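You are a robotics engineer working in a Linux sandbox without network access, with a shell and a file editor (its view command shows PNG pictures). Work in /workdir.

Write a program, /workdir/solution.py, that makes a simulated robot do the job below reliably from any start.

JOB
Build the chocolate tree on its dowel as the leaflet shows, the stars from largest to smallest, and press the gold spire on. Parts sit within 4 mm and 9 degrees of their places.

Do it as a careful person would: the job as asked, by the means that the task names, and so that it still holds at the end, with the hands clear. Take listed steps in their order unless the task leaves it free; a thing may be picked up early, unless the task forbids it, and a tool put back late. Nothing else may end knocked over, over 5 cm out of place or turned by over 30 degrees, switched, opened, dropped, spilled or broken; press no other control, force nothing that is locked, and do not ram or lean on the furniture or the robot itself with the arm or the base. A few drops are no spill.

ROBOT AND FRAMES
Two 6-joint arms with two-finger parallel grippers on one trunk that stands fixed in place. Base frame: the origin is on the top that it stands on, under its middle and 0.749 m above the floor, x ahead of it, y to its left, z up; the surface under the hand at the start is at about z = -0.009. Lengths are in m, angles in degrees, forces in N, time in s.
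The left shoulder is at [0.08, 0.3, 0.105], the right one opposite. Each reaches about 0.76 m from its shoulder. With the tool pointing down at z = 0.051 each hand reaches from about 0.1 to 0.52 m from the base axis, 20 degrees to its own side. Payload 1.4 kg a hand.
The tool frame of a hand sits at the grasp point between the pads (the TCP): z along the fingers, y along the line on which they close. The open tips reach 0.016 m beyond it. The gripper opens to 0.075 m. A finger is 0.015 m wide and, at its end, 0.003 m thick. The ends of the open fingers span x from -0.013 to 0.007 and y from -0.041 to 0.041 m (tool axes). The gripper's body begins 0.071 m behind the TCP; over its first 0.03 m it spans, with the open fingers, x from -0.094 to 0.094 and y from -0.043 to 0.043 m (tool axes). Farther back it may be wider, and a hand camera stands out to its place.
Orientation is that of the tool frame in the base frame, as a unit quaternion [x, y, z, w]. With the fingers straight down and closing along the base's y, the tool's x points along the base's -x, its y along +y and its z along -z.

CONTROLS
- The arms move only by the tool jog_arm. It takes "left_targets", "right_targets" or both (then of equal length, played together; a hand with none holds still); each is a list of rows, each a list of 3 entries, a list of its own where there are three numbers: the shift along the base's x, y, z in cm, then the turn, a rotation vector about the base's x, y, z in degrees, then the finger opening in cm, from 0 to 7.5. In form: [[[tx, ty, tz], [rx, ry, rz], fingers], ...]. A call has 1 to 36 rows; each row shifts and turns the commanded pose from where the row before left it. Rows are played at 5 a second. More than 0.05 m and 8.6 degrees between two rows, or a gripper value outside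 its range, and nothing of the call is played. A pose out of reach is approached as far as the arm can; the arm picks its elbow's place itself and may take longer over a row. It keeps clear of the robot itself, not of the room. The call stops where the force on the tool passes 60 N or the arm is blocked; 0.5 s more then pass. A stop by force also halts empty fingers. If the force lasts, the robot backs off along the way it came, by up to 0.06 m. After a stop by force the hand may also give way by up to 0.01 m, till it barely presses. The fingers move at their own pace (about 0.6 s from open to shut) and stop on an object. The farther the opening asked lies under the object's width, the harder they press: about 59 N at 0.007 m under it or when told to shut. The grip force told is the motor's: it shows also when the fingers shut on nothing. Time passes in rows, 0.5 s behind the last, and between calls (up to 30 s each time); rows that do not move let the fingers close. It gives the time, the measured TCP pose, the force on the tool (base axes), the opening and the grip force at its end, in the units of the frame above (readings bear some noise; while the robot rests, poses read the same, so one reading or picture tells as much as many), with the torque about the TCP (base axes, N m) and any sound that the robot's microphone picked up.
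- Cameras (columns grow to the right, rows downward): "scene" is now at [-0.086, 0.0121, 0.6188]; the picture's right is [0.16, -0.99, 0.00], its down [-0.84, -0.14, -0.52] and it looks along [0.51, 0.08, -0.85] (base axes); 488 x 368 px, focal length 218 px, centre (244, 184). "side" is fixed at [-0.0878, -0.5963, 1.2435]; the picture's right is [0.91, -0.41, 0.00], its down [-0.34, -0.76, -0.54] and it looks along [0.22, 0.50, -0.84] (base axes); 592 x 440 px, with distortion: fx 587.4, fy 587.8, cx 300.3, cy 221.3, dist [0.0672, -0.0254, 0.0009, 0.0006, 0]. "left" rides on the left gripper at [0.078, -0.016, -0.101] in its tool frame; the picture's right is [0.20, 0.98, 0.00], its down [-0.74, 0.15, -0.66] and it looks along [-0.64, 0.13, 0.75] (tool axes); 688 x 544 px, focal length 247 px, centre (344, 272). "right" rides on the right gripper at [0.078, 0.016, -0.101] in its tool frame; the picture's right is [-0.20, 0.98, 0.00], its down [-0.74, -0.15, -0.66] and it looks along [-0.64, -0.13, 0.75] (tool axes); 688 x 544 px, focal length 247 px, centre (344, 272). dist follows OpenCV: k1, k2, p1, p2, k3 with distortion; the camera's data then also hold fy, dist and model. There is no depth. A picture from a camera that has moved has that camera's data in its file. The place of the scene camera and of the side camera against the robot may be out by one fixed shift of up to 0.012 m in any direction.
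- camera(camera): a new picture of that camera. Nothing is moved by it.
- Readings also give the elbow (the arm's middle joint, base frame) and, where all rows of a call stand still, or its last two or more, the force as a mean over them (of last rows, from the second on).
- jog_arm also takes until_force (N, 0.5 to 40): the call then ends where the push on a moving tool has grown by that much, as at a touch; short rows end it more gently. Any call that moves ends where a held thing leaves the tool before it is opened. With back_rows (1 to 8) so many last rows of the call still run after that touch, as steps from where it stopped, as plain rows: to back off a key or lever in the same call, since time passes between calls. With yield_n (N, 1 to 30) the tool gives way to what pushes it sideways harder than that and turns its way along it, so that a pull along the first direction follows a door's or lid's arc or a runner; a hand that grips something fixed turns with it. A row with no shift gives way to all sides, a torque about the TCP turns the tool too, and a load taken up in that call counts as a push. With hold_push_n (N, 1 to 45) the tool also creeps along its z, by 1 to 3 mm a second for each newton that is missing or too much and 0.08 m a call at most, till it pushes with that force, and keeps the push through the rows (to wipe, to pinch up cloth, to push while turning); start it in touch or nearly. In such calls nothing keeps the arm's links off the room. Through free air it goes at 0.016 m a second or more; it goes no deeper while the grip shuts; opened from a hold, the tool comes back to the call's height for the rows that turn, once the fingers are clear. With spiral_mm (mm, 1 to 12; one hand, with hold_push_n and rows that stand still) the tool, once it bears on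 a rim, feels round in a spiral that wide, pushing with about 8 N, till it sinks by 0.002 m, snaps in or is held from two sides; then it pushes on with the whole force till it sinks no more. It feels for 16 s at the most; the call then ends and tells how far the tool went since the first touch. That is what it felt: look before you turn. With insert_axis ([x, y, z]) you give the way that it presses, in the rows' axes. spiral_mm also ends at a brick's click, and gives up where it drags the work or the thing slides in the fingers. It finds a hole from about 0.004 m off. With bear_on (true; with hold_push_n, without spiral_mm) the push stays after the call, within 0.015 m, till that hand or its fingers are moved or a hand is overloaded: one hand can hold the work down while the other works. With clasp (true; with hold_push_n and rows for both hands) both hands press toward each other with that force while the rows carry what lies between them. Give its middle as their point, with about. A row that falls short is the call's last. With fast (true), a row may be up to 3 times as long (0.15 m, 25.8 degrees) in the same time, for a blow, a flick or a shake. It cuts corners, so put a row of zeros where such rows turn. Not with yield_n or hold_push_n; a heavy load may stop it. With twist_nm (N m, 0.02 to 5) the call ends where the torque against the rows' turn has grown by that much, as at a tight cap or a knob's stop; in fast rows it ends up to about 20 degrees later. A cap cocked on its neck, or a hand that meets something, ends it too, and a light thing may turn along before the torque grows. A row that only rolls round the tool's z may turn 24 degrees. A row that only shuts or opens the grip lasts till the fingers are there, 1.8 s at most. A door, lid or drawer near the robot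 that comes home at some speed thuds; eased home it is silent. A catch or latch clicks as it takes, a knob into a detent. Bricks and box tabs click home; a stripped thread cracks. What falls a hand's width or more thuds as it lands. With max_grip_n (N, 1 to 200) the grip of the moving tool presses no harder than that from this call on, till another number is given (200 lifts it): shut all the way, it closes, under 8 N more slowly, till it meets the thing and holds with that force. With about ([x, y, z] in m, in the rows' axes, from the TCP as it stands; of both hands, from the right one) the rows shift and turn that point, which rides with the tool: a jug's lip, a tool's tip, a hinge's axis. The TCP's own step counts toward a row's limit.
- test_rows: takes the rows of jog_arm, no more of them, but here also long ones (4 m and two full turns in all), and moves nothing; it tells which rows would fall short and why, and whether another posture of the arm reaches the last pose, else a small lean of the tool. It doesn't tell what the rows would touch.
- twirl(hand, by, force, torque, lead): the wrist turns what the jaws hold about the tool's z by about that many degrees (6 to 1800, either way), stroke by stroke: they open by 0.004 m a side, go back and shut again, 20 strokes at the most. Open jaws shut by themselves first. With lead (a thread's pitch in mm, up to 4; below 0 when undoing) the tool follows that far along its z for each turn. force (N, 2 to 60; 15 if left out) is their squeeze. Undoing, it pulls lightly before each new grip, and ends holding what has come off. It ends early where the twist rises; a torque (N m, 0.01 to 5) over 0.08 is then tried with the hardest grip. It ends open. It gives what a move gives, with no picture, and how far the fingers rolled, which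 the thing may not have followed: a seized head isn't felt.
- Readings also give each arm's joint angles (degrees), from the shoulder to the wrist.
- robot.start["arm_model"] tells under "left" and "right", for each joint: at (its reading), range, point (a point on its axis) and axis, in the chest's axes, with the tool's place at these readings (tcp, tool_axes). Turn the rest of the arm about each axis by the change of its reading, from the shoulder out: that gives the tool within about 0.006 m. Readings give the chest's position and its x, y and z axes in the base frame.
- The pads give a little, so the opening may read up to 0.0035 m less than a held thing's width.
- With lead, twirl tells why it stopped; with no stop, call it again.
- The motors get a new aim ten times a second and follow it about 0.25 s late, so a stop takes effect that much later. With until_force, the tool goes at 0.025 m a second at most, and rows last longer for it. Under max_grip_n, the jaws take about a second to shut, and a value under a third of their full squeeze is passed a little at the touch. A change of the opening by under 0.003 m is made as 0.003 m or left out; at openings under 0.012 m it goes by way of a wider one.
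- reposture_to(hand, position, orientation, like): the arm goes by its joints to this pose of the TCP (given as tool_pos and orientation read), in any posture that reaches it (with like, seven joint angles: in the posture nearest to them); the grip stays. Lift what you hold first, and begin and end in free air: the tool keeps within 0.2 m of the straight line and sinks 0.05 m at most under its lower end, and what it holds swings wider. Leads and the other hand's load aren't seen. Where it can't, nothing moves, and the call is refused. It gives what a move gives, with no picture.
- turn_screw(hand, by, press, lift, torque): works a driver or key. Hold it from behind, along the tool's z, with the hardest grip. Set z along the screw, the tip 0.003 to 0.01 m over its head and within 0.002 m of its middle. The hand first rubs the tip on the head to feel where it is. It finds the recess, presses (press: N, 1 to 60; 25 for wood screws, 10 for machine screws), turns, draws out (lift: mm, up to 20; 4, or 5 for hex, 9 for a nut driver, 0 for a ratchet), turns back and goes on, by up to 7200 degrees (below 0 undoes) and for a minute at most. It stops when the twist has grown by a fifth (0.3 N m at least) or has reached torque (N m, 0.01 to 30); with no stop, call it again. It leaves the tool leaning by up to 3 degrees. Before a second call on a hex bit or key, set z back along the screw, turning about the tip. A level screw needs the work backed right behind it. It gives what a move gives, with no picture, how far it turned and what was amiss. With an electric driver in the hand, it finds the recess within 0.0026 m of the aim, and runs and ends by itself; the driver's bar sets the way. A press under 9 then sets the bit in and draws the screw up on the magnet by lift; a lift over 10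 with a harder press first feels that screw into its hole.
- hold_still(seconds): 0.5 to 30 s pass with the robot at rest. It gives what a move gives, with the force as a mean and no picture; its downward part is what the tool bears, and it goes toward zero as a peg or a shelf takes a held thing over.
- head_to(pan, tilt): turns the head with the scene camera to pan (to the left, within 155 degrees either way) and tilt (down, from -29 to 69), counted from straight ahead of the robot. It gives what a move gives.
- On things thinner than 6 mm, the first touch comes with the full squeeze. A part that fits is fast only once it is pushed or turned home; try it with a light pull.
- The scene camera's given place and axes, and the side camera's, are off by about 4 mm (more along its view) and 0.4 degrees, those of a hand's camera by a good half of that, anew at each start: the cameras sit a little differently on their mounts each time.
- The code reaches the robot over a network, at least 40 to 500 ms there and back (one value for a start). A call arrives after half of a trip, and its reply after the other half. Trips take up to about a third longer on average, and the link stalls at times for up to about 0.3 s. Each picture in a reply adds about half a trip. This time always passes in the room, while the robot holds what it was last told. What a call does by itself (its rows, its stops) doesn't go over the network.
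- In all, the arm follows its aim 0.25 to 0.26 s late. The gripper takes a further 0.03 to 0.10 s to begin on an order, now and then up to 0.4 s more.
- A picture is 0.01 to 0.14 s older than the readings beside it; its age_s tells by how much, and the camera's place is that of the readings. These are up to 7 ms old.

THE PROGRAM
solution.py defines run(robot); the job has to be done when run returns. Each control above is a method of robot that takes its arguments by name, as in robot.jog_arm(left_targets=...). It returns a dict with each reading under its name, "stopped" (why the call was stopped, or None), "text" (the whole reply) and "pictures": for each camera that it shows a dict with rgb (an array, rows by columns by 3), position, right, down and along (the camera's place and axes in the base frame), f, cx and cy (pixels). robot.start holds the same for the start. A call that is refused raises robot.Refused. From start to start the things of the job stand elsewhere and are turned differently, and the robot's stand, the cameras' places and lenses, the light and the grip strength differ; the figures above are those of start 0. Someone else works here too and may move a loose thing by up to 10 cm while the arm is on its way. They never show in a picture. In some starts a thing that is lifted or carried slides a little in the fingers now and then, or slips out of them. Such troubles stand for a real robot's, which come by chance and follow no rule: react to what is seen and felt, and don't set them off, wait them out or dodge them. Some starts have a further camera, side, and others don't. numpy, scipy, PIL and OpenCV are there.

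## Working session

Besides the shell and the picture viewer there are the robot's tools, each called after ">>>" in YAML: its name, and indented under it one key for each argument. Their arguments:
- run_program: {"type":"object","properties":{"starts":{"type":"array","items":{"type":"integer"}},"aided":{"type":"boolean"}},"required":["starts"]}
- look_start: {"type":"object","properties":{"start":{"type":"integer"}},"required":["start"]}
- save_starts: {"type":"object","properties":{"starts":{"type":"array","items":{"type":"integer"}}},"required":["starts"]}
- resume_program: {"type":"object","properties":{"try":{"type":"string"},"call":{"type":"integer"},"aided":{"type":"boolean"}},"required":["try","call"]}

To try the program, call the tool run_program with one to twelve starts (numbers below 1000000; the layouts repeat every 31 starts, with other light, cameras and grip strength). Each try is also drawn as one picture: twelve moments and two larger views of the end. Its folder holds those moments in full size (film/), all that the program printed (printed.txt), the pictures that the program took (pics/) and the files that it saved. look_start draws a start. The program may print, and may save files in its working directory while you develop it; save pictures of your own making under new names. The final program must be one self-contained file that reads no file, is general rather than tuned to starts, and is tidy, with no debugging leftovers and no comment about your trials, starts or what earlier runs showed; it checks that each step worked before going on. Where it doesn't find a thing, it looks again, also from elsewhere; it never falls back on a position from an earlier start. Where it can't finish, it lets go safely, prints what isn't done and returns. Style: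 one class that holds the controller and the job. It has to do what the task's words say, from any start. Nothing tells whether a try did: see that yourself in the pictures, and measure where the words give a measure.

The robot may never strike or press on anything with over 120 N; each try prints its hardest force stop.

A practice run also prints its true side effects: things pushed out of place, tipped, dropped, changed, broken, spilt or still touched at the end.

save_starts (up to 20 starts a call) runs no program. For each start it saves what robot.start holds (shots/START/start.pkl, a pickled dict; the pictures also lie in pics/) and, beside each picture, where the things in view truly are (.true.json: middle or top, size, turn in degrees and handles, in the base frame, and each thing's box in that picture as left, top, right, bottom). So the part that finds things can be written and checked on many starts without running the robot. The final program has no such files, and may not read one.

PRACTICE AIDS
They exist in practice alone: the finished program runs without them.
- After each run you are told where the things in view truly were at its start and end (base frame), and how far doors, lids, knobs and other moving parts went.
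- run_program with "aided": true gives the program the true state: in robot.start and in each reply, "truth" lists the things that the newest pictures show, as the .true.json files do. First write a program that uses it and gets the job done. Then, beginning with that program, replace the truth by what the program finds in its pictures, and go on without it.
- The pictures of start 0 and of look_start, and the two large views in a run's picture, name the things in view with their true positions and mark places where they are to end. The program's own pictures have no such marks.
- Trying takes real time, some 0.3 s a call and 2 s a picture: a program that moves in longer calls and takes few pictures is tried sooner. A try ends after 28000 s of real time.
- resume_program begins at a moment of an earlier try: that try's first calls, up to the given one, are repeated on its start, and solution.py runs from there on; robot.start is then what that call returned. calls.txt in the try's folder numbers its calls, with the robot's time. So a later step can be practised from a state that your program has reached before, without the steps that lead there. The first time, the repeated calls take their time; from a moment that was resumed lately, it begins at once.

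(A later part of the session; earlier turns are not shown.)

View /workdir/v/all31.png

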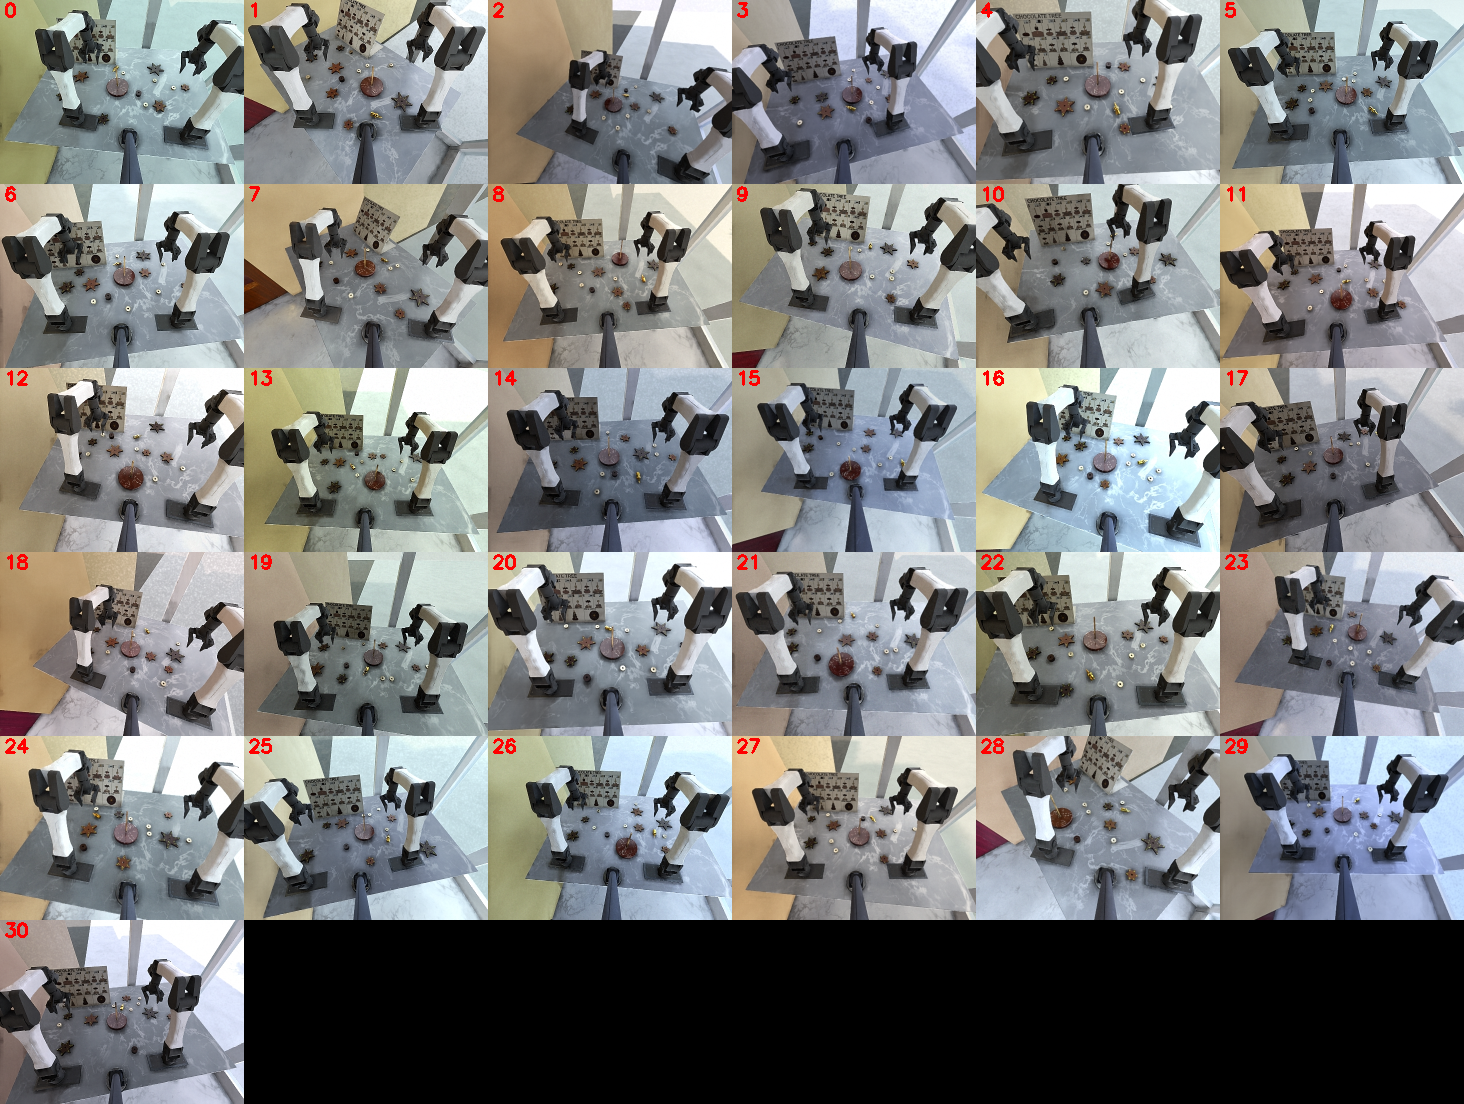

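```bash
cd /workdir; cat dev/mk.sh; cat dev/ed.py; wc -l src/*; cat src/a_head.py
```

```text
#!/bin/sh
cd /workdir; cat src/*.py > solution.py; [ "$1" = final ] || cat dev/tail.py >> solution.py; python -m py_compile solution.py && wc -l solution.py
A,B,C,D,E=['/workdir/src/'+n for n in('a_head.py','b_mind.py','c_move.py','d_plan.py','e_job.py')]
def sub(f,a,b):
    s=open(f).read();assert s.count(a)==1,(s.count(a),f,a);open(f,'w').write(s.replace(a,b))
def cut(f,a,b,new):
    s=open(f).read();assert s.count(a)==1,(s.count(a),a);i=s.index(a);j=s.index(b,i+len(a)) if b else len(s);open(f,'w').write(s[:i]+new+s[j:])
  625 src/a_head.py
  435 src/b_mind.py
  331 src/c_move.py
  163 src/d_plan.py
  385 src/e_job.py
 1939 total
"""Builds the chocolate tree on its dowel and presses the spire on.

One Kalman filter holds the errors of both arms and of the cameras together with the pose of
every thing. It is fed by fitting the outlines of the things to the edges in each picture.
Lengths are in m and angles in radians, unless a name or a comment says otherwise.
"""
from functools import lru_cache
from itertools import islice, product
from types import SimpleNamespace as Record

import cv2
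import numpy as np
from scipy import ndimage
from scipy.sparse.csgraph import dijkstra
from scipy.spatial import ConvexHull
from scipy.spatial.transform import Rotation

MM = 1e-3
DEG = np.pi / 180
UP = np.array([0.0, 0.0, 1.0])

# The parts, as the leaflet orders them. A star is given by the radii of its tips and notches.
STARS = {"star 1": (66, 28.8), "star 2": (58, 26.8), "star 3": (50, 24.8),
         "star 4": (43, 22.8), "star 5": (36, 20.8), "star 6": (29, 18.8)}
ORDER = ["trunk", "star 1", "ring", "star 2", "ring", "star 3", "ring", "star 4", "ring",
         "star 5", "ring", "star 6", "spire"]
FOOT_TOP = 24 * MM
DOWEL_TOP = 206 * MM

# The arms: joint ranges, joint stiffness in N m / rad and the TCP as seen from the wrist.
JOINT_LOW = np.array([-148, -88, 2, -88, 2, -118]) * DEG
JOINT_HIGH = np.array([173, 118, 175, 88, 178, 118]) * DEG
STIFFNESS = np.array([370.0, 370.0, 400.0, 17.0, 17.0, 17.0])
UPPER_ARM, FOREARM, WRIST_LINK, ELBOW_BEND = 0.264, 0.25224, 0.0741, 13.76 * DEG
WRIST_TO_TCP = np.array([0.044, 0.0, 0.1663])
MAX_GAP = 75 * MM
FLAT = np.array([6.3, 7.5, -30]) * MM  # a point on the flat back of a shut finger

# How the job is done.
HOVER = 50 * MM       # over the table, before a part is taken or put down
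APPROACH = 25 * MM    # over the dowel, before a part is threaded
DETOUR = 3.0          # the cost of putting a part down on the way to take it anew
CREEP = np.array([0.4 * MM, 0.15 * MM, 0.4 * MM, 0.3 * DEG, 0.8 * DEG, 0.3 * DEG])  # of a part in the fingers
GENTLE = 8            # a grip, in N, that soft chocolate stands
FIRM = 25             # a grip, in N, that holds a star level
PAD_GIVE = 0.055 * MM  # for each newton of grip
PRESS = 76.0          # the hardest push that is asked of an arm, in N; it gives about 0.7 of it


# ---------------------------------------------------------------- poses

def vec(x, y, z):
    return np.stack(np.broadcast_arrays(x, y, z), -1).astype(float)


def norm(v):
    return np.linalg.norm(v, axis=-1)


def frame(place=(0, 0, 0), axes=np.eye(3)):
    """Homogeneous poses; like all helpers here it takes one item or a batch."""
    place = np.asarray(place, float)
    pose = np.zeros(np.broadcast_shapes(place.shape[:-1], axes.shape[:-2]) + (4, 4))
    pose[..., :3, :3], pose[..., :3, 3], pose[..., 3, 3] = axes, place, 1
    return pose


def turn(v):
    return Rotation.from_rotvec(np.reshape(v, (-1, 3))).as_matrix().reshape(np.shape(v) + (3,))


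def turn_vector(axes):
    return Rotation.from_matrix(axes.reshape(-1, 3, 3)).as_rotvec().reshape(axes.shape[:-1])


def to_pose(step):
    return frame(step[..., :3], turn(step[..., 3:]))


def to_step(pose):
    return np.concatenate([pose[..., :3, 3], turn_vector(pose[..., :3, :3])], -1)


def inverse(pose):
    return np.linalg.inv(pose)


def apply(pose, points):
    return points @ np.swapaxes(pose[..., :3, :3], -1, -2) + pose[..., None, :3, 3]


def moved(pose, by):
    return frame(pose[..., :3, 3] + by, pose[..., :3, :3])


def bearing(heading):
    return vec(np.cos(heading), np.sin(heading), 0)


def heading_of(v):
    return np.arctan2(v[..., 1], v[..., 0])


def wrap(angle, period=2 * np.pi):
    return (angle + period / 2) % period - period / 2


def attitude(heading, tilt):
    """Tool axes with a level grip line; tilt 0 points down, 90 degrees along the heading."""
    ahead, tilt = bearing(heading), np.asarray(tilt, float)[..., None]
    z = np.sin(tilt) * ahead - np.cos(tilt) * UP
    x = -np.cos(tilt) * ahead - np.sin(tilt) * UP
    return np.stack([x, np.cross(z, x), z], -1)


# ---------------------------------------------------------------- arm kinematics

def arm_base(side):
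    return np.array([0.06, 0.3 * side, 0.105])


def arm_chain(side, q):
    """Points on the six joint axes, the axes and the tool pose; side is 1 on the left."""
    out = bearing(-side * q[..., 0])
    across = np.cross(UP, out)

    def link(pitch):
        return np.sin(pitch)[..., None] * out + np.cos(pitch)[..., None] * UP

    pitch = q[..., 1:4].sum(-1)
    swing, roll = side * (q[..., 4:5] - np.pi / 2), -side * q[..., 5:6]
    shoulder = arm_base(side) + 0.02 * out
    elbow = shoulder + UPPER_ARM * link(q[..., 1])
    forearm = elbow + FOREARM * link(q[..., 1] + q[..., 2] - ELBOW_BEND)
    wrist = forearm + WRIST_LINK * link(pitch)
    z = np.cos(swing) * link(pitch) + np.sin(swing) * across
    hinge = link(pitch + np.pi / 2)
    x = np.cos(roll) * hinge + np.sin(roll) * np.cross(z, hinge)
    axes = np.stack([x, np.cross(z, x), z], -1)
    points = np.stack([shoulder - 0.02 * out, shoulder, elbow, forearm, wrist, wrist], -2)
    spins = np.stack([0 * out - side * UP, across, across, across, side * hinge, -side * z], -2)
    return points, spins, frame(wrist + axes @ WRIST_TO_TCP, axes)


def arm_joints(side, tool):
    """Joint angles for tool poses; a pose too far away gives a straight elbow, out of range."""
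    wrist = tool[..., :3, 3] - tool[..., :3, :3] @ WRIST_TO_TCP - arm_base(side)
    heading = heading_of(wrist)
    out, x, z = bearing(heading), tool[..., :3, 0], tool[..., :3, 2]
    pitch = np.arctan2((z * out).sum(-1), z[..., 2]) % (2 * np.pi)
    r = norm(wrist[..., :2]) - 0.02 - WRIST_LINK * np.sin(pitch)
    h = wrist[..., 2] - WRIST_LINK * np.cos(pitch)
    cosine = (r * r + h * h - UPPER_ARM ** 2 - FOREARM ** 2) / (2 * UPPER_ARM * FOREARM)
    bend = np.arccos(np.clip(cosine, -1, 1))
    lift = np.arctan2(r, h) - np.arctan2(FOREARM * np.sin(bend), UPPER_ARM + FOREARM * np.cos(bend))
    swing = np.arcsin(np.clip((z * np.cross(UP, out)).sum(-1), -1, 1))
    hinge = np.cos(pitch)[..., None] * out - np.sin(pitch)[..., None] * UP
    roll = np.arctan2((x * np.cross(z, hinge)).sum(-1), (x * hinge).sum(-1))
    return np.stack([-side * heading, lift, bend + ELBOW_BEND, pitch - lift - bend - ELBOW_BEND,
                     np.pi / 2 + side * swing, -side * roll], -1)


def joint_room(q):
    """How far joint angles are from the ends of their ranges and from a stretched elbow."""
    return np.minimum(np.minimum(q - JOINT_LOW, JOINT_HIGH - q).min(-1),
                      (q[..., 2] - ELBOW_BEND - 12 * DEG) / 2)


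def joint_distance(a, b):
    """About how far the hand moves from one set of joint angles to another."""
    return norm((a - b) * [0.4, 0.4, 0.3, 0.22, 0.16, 0.1])


def press_lead(side, q):
    """How far the joints' aims must lead their angles for a finger's flat to push down with 1 N."""
    points, spins, tool = arm_chain(side, q)
    return (np.cross(apply(tool, FLAT[None]) - points, -UP) * spins).sum(-1) / STIFFNESS


def base_distance(places):
    return np.min([norm((places - arm_base(side))[..., :2]) for side in (1, -1)], 0)


def prospect(places):
    """From 0 to 1: how well places on the table lie in the arms' reach, and so may hold a part."""
    margins = np.array([0.76 - base_distance(places), 0.7 - abs(places[..., 1]), 3 * places[..., 0] + 0.12])
    return np.clip(margins / 0.17, 0, 1).prod(0)


def weight_torques(side, q):
    points, spins, tool = arm_chain(side, q)
    middles = (points[..., 1:5, :] + points[..., 2:, :]) / 2
    hand = apply(tool, np.array([[-0.035, 0.0, -0.085]]))
    masses = np.concatenate([middles[..., :1, :], middles, hand], -2)
    weights = 9.81 * np.triu(np.tile([0, 1.2, 1.2, 0.4, 0.35, 0.8], (6, 1)))
    levers = weights @ masses - weights.sum(1)[:, None] * points
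    return (np.cross(levers, -UP) * spins).sum(-1)


# ---------------------------------------------------------------- shapes

def convex(points):
    points = np.reshape(points, (-1, 3))
    planes = np.unique(ConvexHull(points).equations.round(6), axis=0)
    centre = (points.min(0) + points.max(0)) / 2
    return Record(planes=planes, centre=centre, radius=norm(points - centre).max())


def box(xs, ys, zs):
    return convex(np.array([(x, y, z) for x in xs for y in ys for z in zs]) * MM)


def solid(edges, pieces, flanks=None, shine=0.0):
    """A shape; shine is the share of its outline that reflections are expected to spoil."""
    edges = np.vstack(edges)
    return Record(edges=edges, pieces=pieces, flanks=flanks, shine=shine,
                  radius=norm(edges[:, :2]).max(), height=edges[:, 2].max())


def edge_line(a, b, face, other, spacing, sharp=True):
    """Samples of a straight edge: place, run, the normals of its two faces, and sharpness."""
    count = max(1, round(norm(b - a) / spacing))
    places = a + np.outer((np.arange(count) + 0.5) / count, b - a)
    return np.c_[places, np.tile(np.r_[(b - a) / count, face, other, sharp], (count, 1))]


def lathe(profile, cuts, shine=0.0, spacing=0.7 * MM):
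    """A turned shape from (radius, height) corners in mm; cuts part it into convex pieces."""
    profile = np.array(profile, float) * MM
    runs = np.diff(profile, axis=0)
    normals = runs[:, ::-1] * [1, -1] / norm(runs)[:, None]
    edges = []
    for (r, z), a, b in zip(profile[1:], normals, normals[1:]):
        count = int(np.clip(2 * np.pi * r / spacing, 8, 240))
        out = bearing(np.arange(count) * 2 * np.pi / count)
        edges.append(np.c_[r * out + z * UP, np.cross(UP, out) * 2 * np.pi * r / count,
                           a[0] * out + a[1] * UP, b[0] * out + b[1] * UP,
                           np.full(count, a @ b < 0.6)])
    flanks = [edge_line(vec(a[0], 0, a[1]), vec(b[0], 0, b[1]), vec(n[0], 0, n[1]), UP, spacing)
              for a, b, n in zip(profile, profile[1:], normals) if n[0] > 0.1]
    around = bearing(np.arange(16) * np.pi / 8)
    pieces = [convex([r * around + z * UP for r, z in profile[a:b + 1]]) for a, b in cuts]
    return solid(edges, pieces, np.vstack(flanks), shine)


def bead(radius, height):
    return lathe([(4.5, 1), (4.5, 0), (radius, 0), (radius, height), (4.5, height), (4.5, height - 1)],
                 [(2, 3)])


def star(tip, notch):
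    point = np.array([[tip, -2.3, 0], [tip, 2.3, 0], [notch * 0.866, notch * 0.5, 0]]) * MM
    corners = np.vstack([point @ turn(UP * k * np.pi / 3).T for k in range(6)])
    nexts = np.roll(corners, -1, 0)
    faces = np.cross(nexts - corners, UP) / norm(nexts - corners)[:, None]
    top = 12 * MM * UP
    edges = [bead(14, 12).edges]
    edges[0] = edges[0][norm(edges[0][:, :2]) < 5 * MM]
    for lift, flat in ((0 * top, -UP), (top, UP)):
        edges += [edge_line(a + lift, b + lift, n, flat, MM) for a, b, n in zip(corners, nexts, faces)]
    edges += [edge_line(a, a + top, n, m, MM, False)
              for a, n, m in zip(corners, faces, np.roll(faces, 1, 0))]
    bars = [corners[(np.array([-1, 0, 1, 2, 8, 9, 10, 11]) + 3 * k) % 18] for k in range(3)]
    return solid(edges, [convex([bar, bar + top]) for bar in bars])


def squashed(shape, across, share):
    """A flat shape that has lost a share of its width across a direction."""
    scale = np.eye(3) - share * np.outer(across, across)
    pieces = [Record(planes=np.c_[p.planes[:, :3] @ inverse(scale), p.planes[:, 3]], centre=p.centre, radius=p.radius)
              for p in shape.pieces]
    return solid([np.c_[shape.edges[:, :3] @ scale, shape.edges[:, 3:6] @ scale, shape.edges[:, 6:]]], pieces)


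def leaflet(lean=27 * DEG):
    """A leaning A3 card with its boldest print; it looks along -y from the middle of its lower edge."""
    rise, face = vec(0, np.sin(lean), np.cos(lean)), vec(0, -np.cos(lean), np.sin(lean))
    strokes = [[(-210, 297), (210, 297), (210, 0), (-210, 0), (-210, 297)],
               [(-20, 14), (2, 80), (24, 14), (-20, 14)], [(-190, 184), (200, 184)], [(-190, 97), (60, 97)],
               (136, 46) + 34 * bearing(np.linspace(0, 2 * np.pi, 17))[:, :2]]
    strokes = [np.array([vec(u, 0, 0) + h * rise for u, h in stroke]) * MM for stroke in strokes]
    edges = [edge_line(a, b, face, face, 4 * MM) for line in strokes for a, b in zip(line, line[1:])]
    body = convex(np.r_[strokes[0], vec([-0.21, 0.21], 0.195, 0)])
    return solid(edges, [body])


@lru_cache(64)
def gripper(gap_mm):
    """The fingers' outline as the hand camera sees it, the hand's solids, and balls that fill it."""
    rim = np.array([(6.3, 19.3, -40.7), (6.2, 7.6, -12.5), (6.3, 2.7, 14.8), (5.8, 0.1, 14.2),
                    (-4.4, 0, 14.4), (-17.3, 0.1, 0.3), (-53.3, 2.6, -39.2)])
    sections = [(14.8, -4.5, 2.7), (-12.5, -29, 7.6), (-41, -55, 19.5), (-71, -90, 26)]
    finger = ([(x, 1.2, 13, 2.5) for x in (-3, 4)] + [(x, 2, 6, 3) for x in (-9, -3, 3.5)]
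              + [(x, 3, -3, 4.5) for x in (-16, -7, 2)] + [(x, 4, -14, 6.5) for x in (-24, -12, 0)]
              + [(x, 6, -27, 9) for x in (-34, -18, -2)] + [(x, 9, -42, 12) for x in (-46, -25, -4)]
              + [(x, 11, -58, 14) for x in (-60, -32, -6)])
    balls = [(x, y, -86, 19) for x in (-78, -44, -10) for y in (-32, 0, 32)]
    balls += [(-44, 0, -115, 34), (-44, 0, -145, 36), (5, 0, -115, 22), (45, 0, -115, 22)]
    balls += [(x, y, z, 13) for x, z in ((83, -106), (91, -115)) for y in (-26, -9, 9, 26)]
    pieces = [box((-94, 8), (-50, 50), (-105, -66)), box((-76, -12), (-32, 32), (-200, -100))]
    edges, facing = [], vec(0.6, 0, -0.8)
    for side in (1, -1):
        def place(points):
            return (np.array(points, float) + [0, gap_mm / 2, 0]) * [1, side, 1] * MM

        edges += [edge_line(a, b, facing, facing, MM) for a, b in zip(place(rim), place(rim)[1:])]
        rings = [place([(x, y, z) for x in (back, 6.3) for y in (0, thick)]) for z, back, thick in sections]
        pieces += [convex(pair) for pair in zip(rings, rings[1:])]
        balls += [(x, side * (y + gap_mm / 2), z, r) for x, y, z, r in finger]
    return Record(edges=edges, pieces=pieces, balls=np.array(balls) * MM)


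SHAPES = {name: star(*radii) for name, radii in STARS.items()}
SHAPES["trunk"] = bead(18.8, 26)
SHAPES["ring"] = bead(14, 14)
SHAPES["leaflet"] = leaflet()
SHAPES["foot"] = lathe([(1, 0), (75, 0), (75, 21), (72, 24), (4, 24), (4, 203), (2.5, 206), (0.1, 206)],
                       [(1, 3), (4, 6)])
SHAPES["spire"] = lathe([(5.2, 1), (5.2, 0), (11.9, 0), (11.9, 18.8), (9, 21), (9, 24), (11, 26.4), (12.3, 29.2),
                         (13, 32.2), (12.8, 35.3), (12, 38.3), (10.5, 41), (8.4, 43.2), (5.8, 44.9), (1.4, 68),
                         (0.1, 68)], [(2, 4), (5, 13), (13, 14)], shine=0.15)


def shape_edges(shape, eye):
    """The edges of a shape that face an eye: places, runs, and the outward side of silhouettes."""
    place, run, a, b = (shape.edges[:, i:i + 3] for i in (0, 3, 6, 9))
    front_a, front_b = (((eye - place) * n).sum(1) > 0 for n in (a, b))
    rim = front_a != front_b
    keep = rim | (front_a & (shape.edges[:, 12] > 0))
    found = [np.c_[place, run, (a + b) * rim[:, None]][keep]]
    if shape.flanks is not None:
        r, z, dr, dz, nr, nz = shape.flanks[:, [0, 2, 3, 5, 6, 8]].T[..., None]
        cosine = ((r - nz / nr * (eye[2] - z)) / max(norm(eye[:2]), MM))[:, 0]
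        for side in (1, -1):
            out = bearing(heading_of(eye) + side * np.arccos(np.clip(cosine, -1, 1)))
            found.append(np.c_[r * out + z * UP, dr * out + dz * UP, nr * out + nz * UP][abs(cosine) < 1])
    found = np.vstack(found)
    return found[:, :3], found[:, 3:6], found[:, 6:]


def passes_within(points, eye, centres, radii):
    """For each point and ball, whether the ray from the point to the eye meets the ball."""
    rays, centres = points - eye, centres - eye
    along, length = rays @ centres.T, (rays * rays).sum(1)[:, None]
    t = np.clip(along / length, 0, 1)
    return (centres * centres).sum(1) - 2 * t * along + t * t * length < radii ** 2


def screened(pieces, points, eye, grow):
    """Whether convex pieces, grown by a margin, stand between points and the eye."""
    near = passes_within(points, eye, np.array([p.centre for p in pieces]),
                         np.array([p.radius + 2 * grow for p in pieces]))
    hit = np.zeros(len(points), bool)
    for k in np.flatnonzero(near.any(0)):
        normals, offsets = pieces[k].planes[:, :3], pieces[k].planes[:, 3] - grow
        a, b = points[near[:, k]] @ normals.T + offsets, normals @ eye + offsets
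        t = a / (a - b + 1e-12)
        enter = np.where(a > 0, np.where(b > 0, 2, t), 0).max(1)
        hit[near[:, k]] |= enter < np.where(b > 0, t, 1).min(1)
    return hit


# ---------------------------------------------------------------- pictures

def picture_pose(picture):
    axes = np.c_[picture["right"], picture["down"], picture["along"]]
    return frame(picture["position"], Rotation.from_matrix(axes).as_matrix())


def pixels(view, points):
    return points[..., :2] / np.maximum(points[..., 2:], MM) * view.focal + view.centre


def in_picture(view, uv, border=3):
    return ((uv > border) & (uv < view.size - 1 - border)).all(-1)


def sample(image, uv):
    uv = np.asarray(uv, np.float32)
    return cv2.remap(image, uv[..., 0], uv[..., 1], cv2.INTER_LINEAR)


def edge_field(image, full):
    """The doubled direction of the colour gradient, of unit length from a contrast of full on."""
    gx, gy = cv2.Sobel(image, -1, 1, 0, scale=0.125), cv2.Sobel(image, -1, 0, 1, scale=0.125)
    xx, xy, yy = (gx * gx).sum(2), (gx * gy).sum(2), (gy * gy).sum(2)
    power = xx + yy + 1e-6
    return np.dstack([xx - yy, 2 * xy]) * (np.minimum(np.sqrt(power) / full, 1) / power)[..., None]


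def agreement(field, uv, normals):
    """From -1 to 1: how well the picture's edges at uv run across the normals."""
    doubled = np.c_[normals[:, 0] ** 2 - normals[:, 1] ** 2, 2 * normals[:, 0] * normals[:, 1]]
    return (sample(field, uv) * doubled).sum(-1)


def nearest_edges(view, uv, normals, reach):
    """Along each normal, the way to the best edge, its contrast, and +1 if it gets brighter."""
    ts = np.arange(-reach - 1, reach + 1.01, 0.5)
    line = uv[:, None] + normals[:, None] * ts[:, None]
    beside = (normals[:, ::-1] * [1, -1])[:, None]
    colours = sum(sample(view.image, line + k * beside) for k in (-0.8, 0, 0.8)) / 3
    change = colours[:, 2:] - colours[:, :-2]
    slope, ts = norm(change), ts[1:-1]
    peak = (slope[:, 1:-1] >= slope[:, 2:]) & (slope[:, 1:-1] > slope[:, :-2])
    merit = peak * np.sqrt(slope[:, 1:-1]) * np.exp(-0.8 * (ts[1:-1] / reach) ** 2)
    i, j = np.arange(len(uv)), merit.argmax(1) + 1
    a, b, c = slope[i, j - 1], slope[i, j], slope[i, j + 1]
    way = ts[j] + 0.25 * np.clip((a - c) / np.minimum(a - 2 * b + c, -1e-6), -2, 2)
    return way, b * (merit.max(1) > 0), np.tanh(change[i, j].sum(-1) / 60)


def trace(view, shape, pose, hidden=None, spacing=2.5):
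    """The visible outline of a shape posed in the camera's frame, a sample every few pixels."""
    eye = inverse(pose)[:3, 3]
    place, run, outward = shape_edges(shape, eye)
    seen = apply(pose, place)
    uv = pixels(view, seen)
    along = pixels(view, apply(pose, place + run)) - uv
    length = norm(along) * (in_picture(view, uv) & (seen[:, 2] > 0.02))
    spacing = max(spacing, length.sum() * spacing / 1000)
    keep = np.flatnonzero(np.diff(np.floor(np.cumsum(length) / spacing), prepend=0) > 0)
    if shape.pieces:
        keep = keep[~screened(shape.pieces, place[keep], eye, -0.25 * MM)]
    total = len(keep)
    if hidden and total:
        keep = keep[~hidden(seen[keep])]
    place, seen = place[keep], seen[keep]
    normals = along[keep, ::-1] * [1, -1] / length[keep, None]
    pull = np.c_[normals, -(normals * seen[:, :2]).sum(1) / seen[:, 2]] * view.focal / seen[:, 2:]
    pull = pull @ pose[:3, :3]
    outward = np.sign((pull * outward[keep]).sum(1))
    weight = np.where(outward == 0, 0.4, np.where(place[:, 2] < 1e-6, 0.6, 1.0))
    return Record(place=place, uv=uv[keep], normals=normals, outward=outward, weight=weight,
                  slopes=np.c_[pull, np.cross(place, pull)], shown=len(keep) / max(total, 1))


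def sweep(view, outline, pose, spread, rng, most=8000):
    """The step from a pose, within its spread, that lays an outline best on the picture's edges."""
    values, vectors = np.linalg.eigh(spread)
    root = vectors * np.sqrt(np.maximum(values, 0))
    _, sizes, ways = np.linalg.svd(outline.slopes @ root / len(outline.uv) ** 0.5, full_matrices=False)
    ways, sizes = ways[sizes > 0.5] @ root.T, sizes[sizes > 0.5]
    if not len(sizes):
        return np.zeros(6)
    some = slice(None, None, len(outline.uv) // 70 + 1)
    weight = outline.weight[some] / outline.weight[some].sum()
    count = int(min(most, np.prod(1 + 4 * sizes)))
    tries = rng.uniform(-3.3, 3.3, (count, len(sizes)))
    tries[0] = 0
    for field, scatter in ((view.wide_field, 2.0), (view.field, 0.8), (view.field, None)):
        uv = pixels(view, apply(pose @ to_pose(tries @ ways), outline.place[some]))
        score = agreement(field, uv, outline.normals[some]) @ weight - 0.006 * (tries ** 2).sum(1)
        best = tries[np.argsort(-score)[:max(4, count // 100)]]
        if scatter:
            near = np.repeat(best, 15, 0)
            tries = np.vstack([best, near + rng.normal(size=near.shape) * np.minimum(scatter / sizes, 0.7)])
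    return best[0] @ ways


def fit_outline(view, shape, pose, spread, step, hidden=None):
    """Refines a step from a pose on the edges; gives what they tell of it, and how well they fit."""
    for reach in (3.5, 2.5, 2.0, 1.5):
        outline = trace(view, shape, pose @ to_pose(step), hidden)
        if len(outline.uv) < 8:
            return None
        way, contrast, brighter = nearest_edges(view, outline.uv, outline.normals, reach)
        found = outline.uv + outline.normals * way[:, None]
        clean = np.clip(agreement(view.fine_field, found[None], outline.normals)[0] / 0.7, 0, 1)
        # Light blooms into the dark. What is left of such errors is shared by all the edges.
        way = way + 0.22 * brighter + 0.1 * outline.outward
        shared = np.c_[0.12 * outline.normals, 0.15 * outline.outward, 0.2 * brighter]
        slopes, target, miss = np.c_[outline.slopes, shared], way + outline.slopes @ step, way
        for scale in (0.8 * reach, 0.5 * reach, 0.4 * reach):
            weight = outline.weight * clean * np.minimum(contrast / 10, 1) / (1 + (miss / scale) ** 2) ** 2
            weighted = slopes.T * weight / 0.5 ** 2
            both, pulls = weighted @ slopes, weighted @ target
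            loose = np.linalg.inv(both[6:, 6:] + np.eye(4))
            info = both[:6, :6] - both[:6, 6:] @ loose @ both[6:, :6]
            pull = pulls[:6] - both[:6, 6:] @ loose @ pulls[6:]
            lever = np.linalg.solve(np.eye(6) + info @ spread, pull)
            step = spread @ lever
            miss = target - slopes @ np.r_[step, loose @ (pulls[6:] - both[6:, :6] @ step)]
    quality = np.average(clean * (contrast > 0) * np.exp(-(miss / 0.9) ** 4), weights=outline.weight ** 1.5)
    return Record(step=step, info=info, pull=pull, surprise=lever @ step, quality=quality + shape.shine,
                  outline=outline, miss=miss, weight=weight)


def rank_poses(view, shape, poses, eye):
    """How well a shape, seen as from an eye in its frame, lies on a picture's edges at many poses."""
    place, run, _ = shape_edges(shape, eye)
    length = np.cumsum(norm(run) * ~screened(shape.pieces, place, eye, -0.25 * MM))
    some = np.searchsorted(length, (np.arange(100) + 0.5) / 100 * length[-1])
    scores = []
    for batch in np.array_split(poses, len(poses) // 4000 + 1):
        uv = pixels(view, apply(batch, place[some]))
        u, v = np.moveaxis(pixels(view, apply(batch, place[some] + run[some])) - uv, -1, 0)
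        doubled = np.stack([v * v - u * u, -2 * u * v], -1) / (u * u + v * v + 1e-9)[..., None]
        scores.append((sample(view.wide_field, uv) * doubled).sum(-1).mean(-1))
    return np.concatenate(scores)


def tint_map(view, uv, valid):
    """For a grid on the table: how much lighter, redder and yellower each cell is than the top."""
    logs = np.log(sample(view.image, uv) + 8)
    sparse, known = logs[::8, ::8], valid[::8, ::8]
    sparse = np.where(known[..., None], sparse, np.median(sparse[known], 0))
    plain = cv2.resize(ndimage.median_filter(sparse, (15, 15, 1)), valid.shape[::-1])
    r, g, b = np.moveaxis(logs - plain, -1, 0)
    return np.dstack([(r + g + b) / 3, r - g, g - b])


def blobs(tint, valid):
    """The middles (row, column) and inner radii, in cells, of patches that aren't bare table."""
    light, red, yellow = np.moveaxis(cv2.GaussianBlur(tint, (0, 0), 1.0), -1, 0)
    warm = red + yellow
    found = []
    for mask in (yellow - red > 0.3, (light < -0.3) | (warm > 0.2), (warm > 0.07) & (light > -0.2),
                 (light > 0.13) & (warm > 0.02)):
        mask = cv2.morphologyEx((mask & valid).astype(np.uint8), cv2.MORPH_CLOSE, np.ones((3, 3)))
        mask = ndimage.binary_fill_holes(mask).astype(np.uint8)
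        depth = cv2.GaussianBlur(cv2.distanceTransform(mask, cv2.DIST_L2, 5), (0, 0), 1.0)
        peaks = np.argwhere((depth > 2.8) & (depth >= ndimage.maximum_filter(depth, 9)) & valid)
        for cell in sorted(map(tuple, peaks), key=lambda c: -depth[c]):
            if all(np.hypot(*np.subtract(cell, c)) > max(4, r) for c, r in found):
                found.append((cell, depth[cell]))
    return found


# ---------------------------------------------------------------- grips

def lying(name, place, yaw):
    """The pose of a thing on the table, by the place under its middle."""
    if name != "spire":
        return frame(place, turn(np.multiply.outer(yaw, UP)))
    axes = turn(np.multiply.outer(yaw, UP)) @ turn(vec(0, 88 * DEG, 0))
    return frame(place + 13 * MM * UP - 34 * MM * axes[..., 2], axes)


def middle(name, pose):
    return apply(pose, UP[None] * SHAPES[name].height / 2)[..., 0, :]


def yaw_of(name, pose):
    return heading_of(pose[..., :3, 2 if name == "spire" else 0])


def grip_width(name):
    """A star is held by two neighbouring tips, so that the hand stays clear of the dowel."""
    if name in STARS:
        return (STARS[name][0] + 4) * MM
    return 23.8 * MM if name == "spire" else 2 * SHAPES[name].radius


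def open_width(name):
    return min(grip_width(name) + 12 * MM, MAX_GAP)


def grip_headings(name, pose):
    if name in STARS:
        return yaw_of(name, pose) + np.arange(30, 360, 60) * DEG
    if name == "spire":
        return yaw_of(name, pose) + np.add.outer([0, 180], np.arange(-45, 46, 11.25)).ravel() * DEG
    return np.arange(0, 360, 15) * DEG


def grip_pose(name, pose, floor, heading, tilt):
    """The tool pose that takes a thing with the fingertips just above the floor it lies on."""
    centre, lead = pose[:3, 3], (10 * np.sin(tilt) - np.cos(tilt)) * MM
    if name in STARS:
        lead = lead + (0.866 * STARS[name][0] - 0.7) * MM
        heading = heading + wrap(yaw_of(name, pose) + 30 * DEG - heading, 60 * DEG)
    elif name == "spire":
        centre = centre + 10 * MM * pose[:3, 2]
        if pose[2, 2] < 0.5:
            skew = wrap(yaw_of(name, pose) - heading, np.pi)
            heading = heading + skew * (abs(skew) < 8 * DEG)
    height = floor + (7 * abs(np.sin(tilt)) + 16 * np.cos(tilt) + (0.3 if name in STARS else 1.5)) * MM
    place = centre * [1, 1, 0] - np.expand_dims(lead, -1) * bearing(heading) + np.multiply.outer(height, UP)
    return frame(place, attitude(heading, tilt))


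def upright_tilt(held):
    """The tilt of the tool at which a held part stands upright."""
    return np.arctan2(-held[0, 2], -held[2, 2])


def upright_pose(held, place, heading, yaw=None):
    """The tool pose that stands a held part upright on a place, a star at a yaw if one is given."""
    axes = attitude(heading, upright_tilt(held))
    axes = turn(np.cross(axes @ held[:3, 2], UP)) @ axes
    if yaw is not None:
        axes = turn(np.multiply.outer(wrap(yaw - heading_of(axes @ held[:3, 0]), 60 * DEG), UP)) @ axes
    return frame(place - axes @ held[:3, 3], axes)


def resting_pose(name, held, spot, heading):
    """The tool pose that lays a held part on a spot of the table."""
    if name != "spire":
        return upright_pose(held, spot, heading)
    x, _, z = held[:3, 2]
    axes = attitude(heading, np.arctan(-z / x) - np.sign(x) * 2 * DEG)
    return frame(spot + 13 * MM * UP - axes @ middle(name, held), axes)


def headroom(held):
    """How much dowel may stand above a held part's underside before it meets the gripper's body."""
    (x, _, z), (sine, _, cosine) = held[:3, 3], -held[:3, 2]
    way = (z + 66 * MM) / max(cosine, 0.01)
    passes = (x - way * sine + 94 * MM) * cosine < -6 * MM
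    return DOWEL_TOP if passes or cosine < 0.1 else way - 4 * MM * abs(sine) / cosine


def pressing_pose(place, heading):
    """The tool pose that has the flat of a finger level on a place."""
    axes = attitude(heading, 90 * DEG)
    return frame(place - axes @ FLAT, axes)


def eased(count):
    return (1 - np.cos(np.arange(1, count + 1) * np.pi / count)) / 2


def looseness(shift, yaw, lift=0.2 * MM, tilt=0.2 * DEG):
    return np.array([shift, shift, lift, tilt, tilt, yaw])
```

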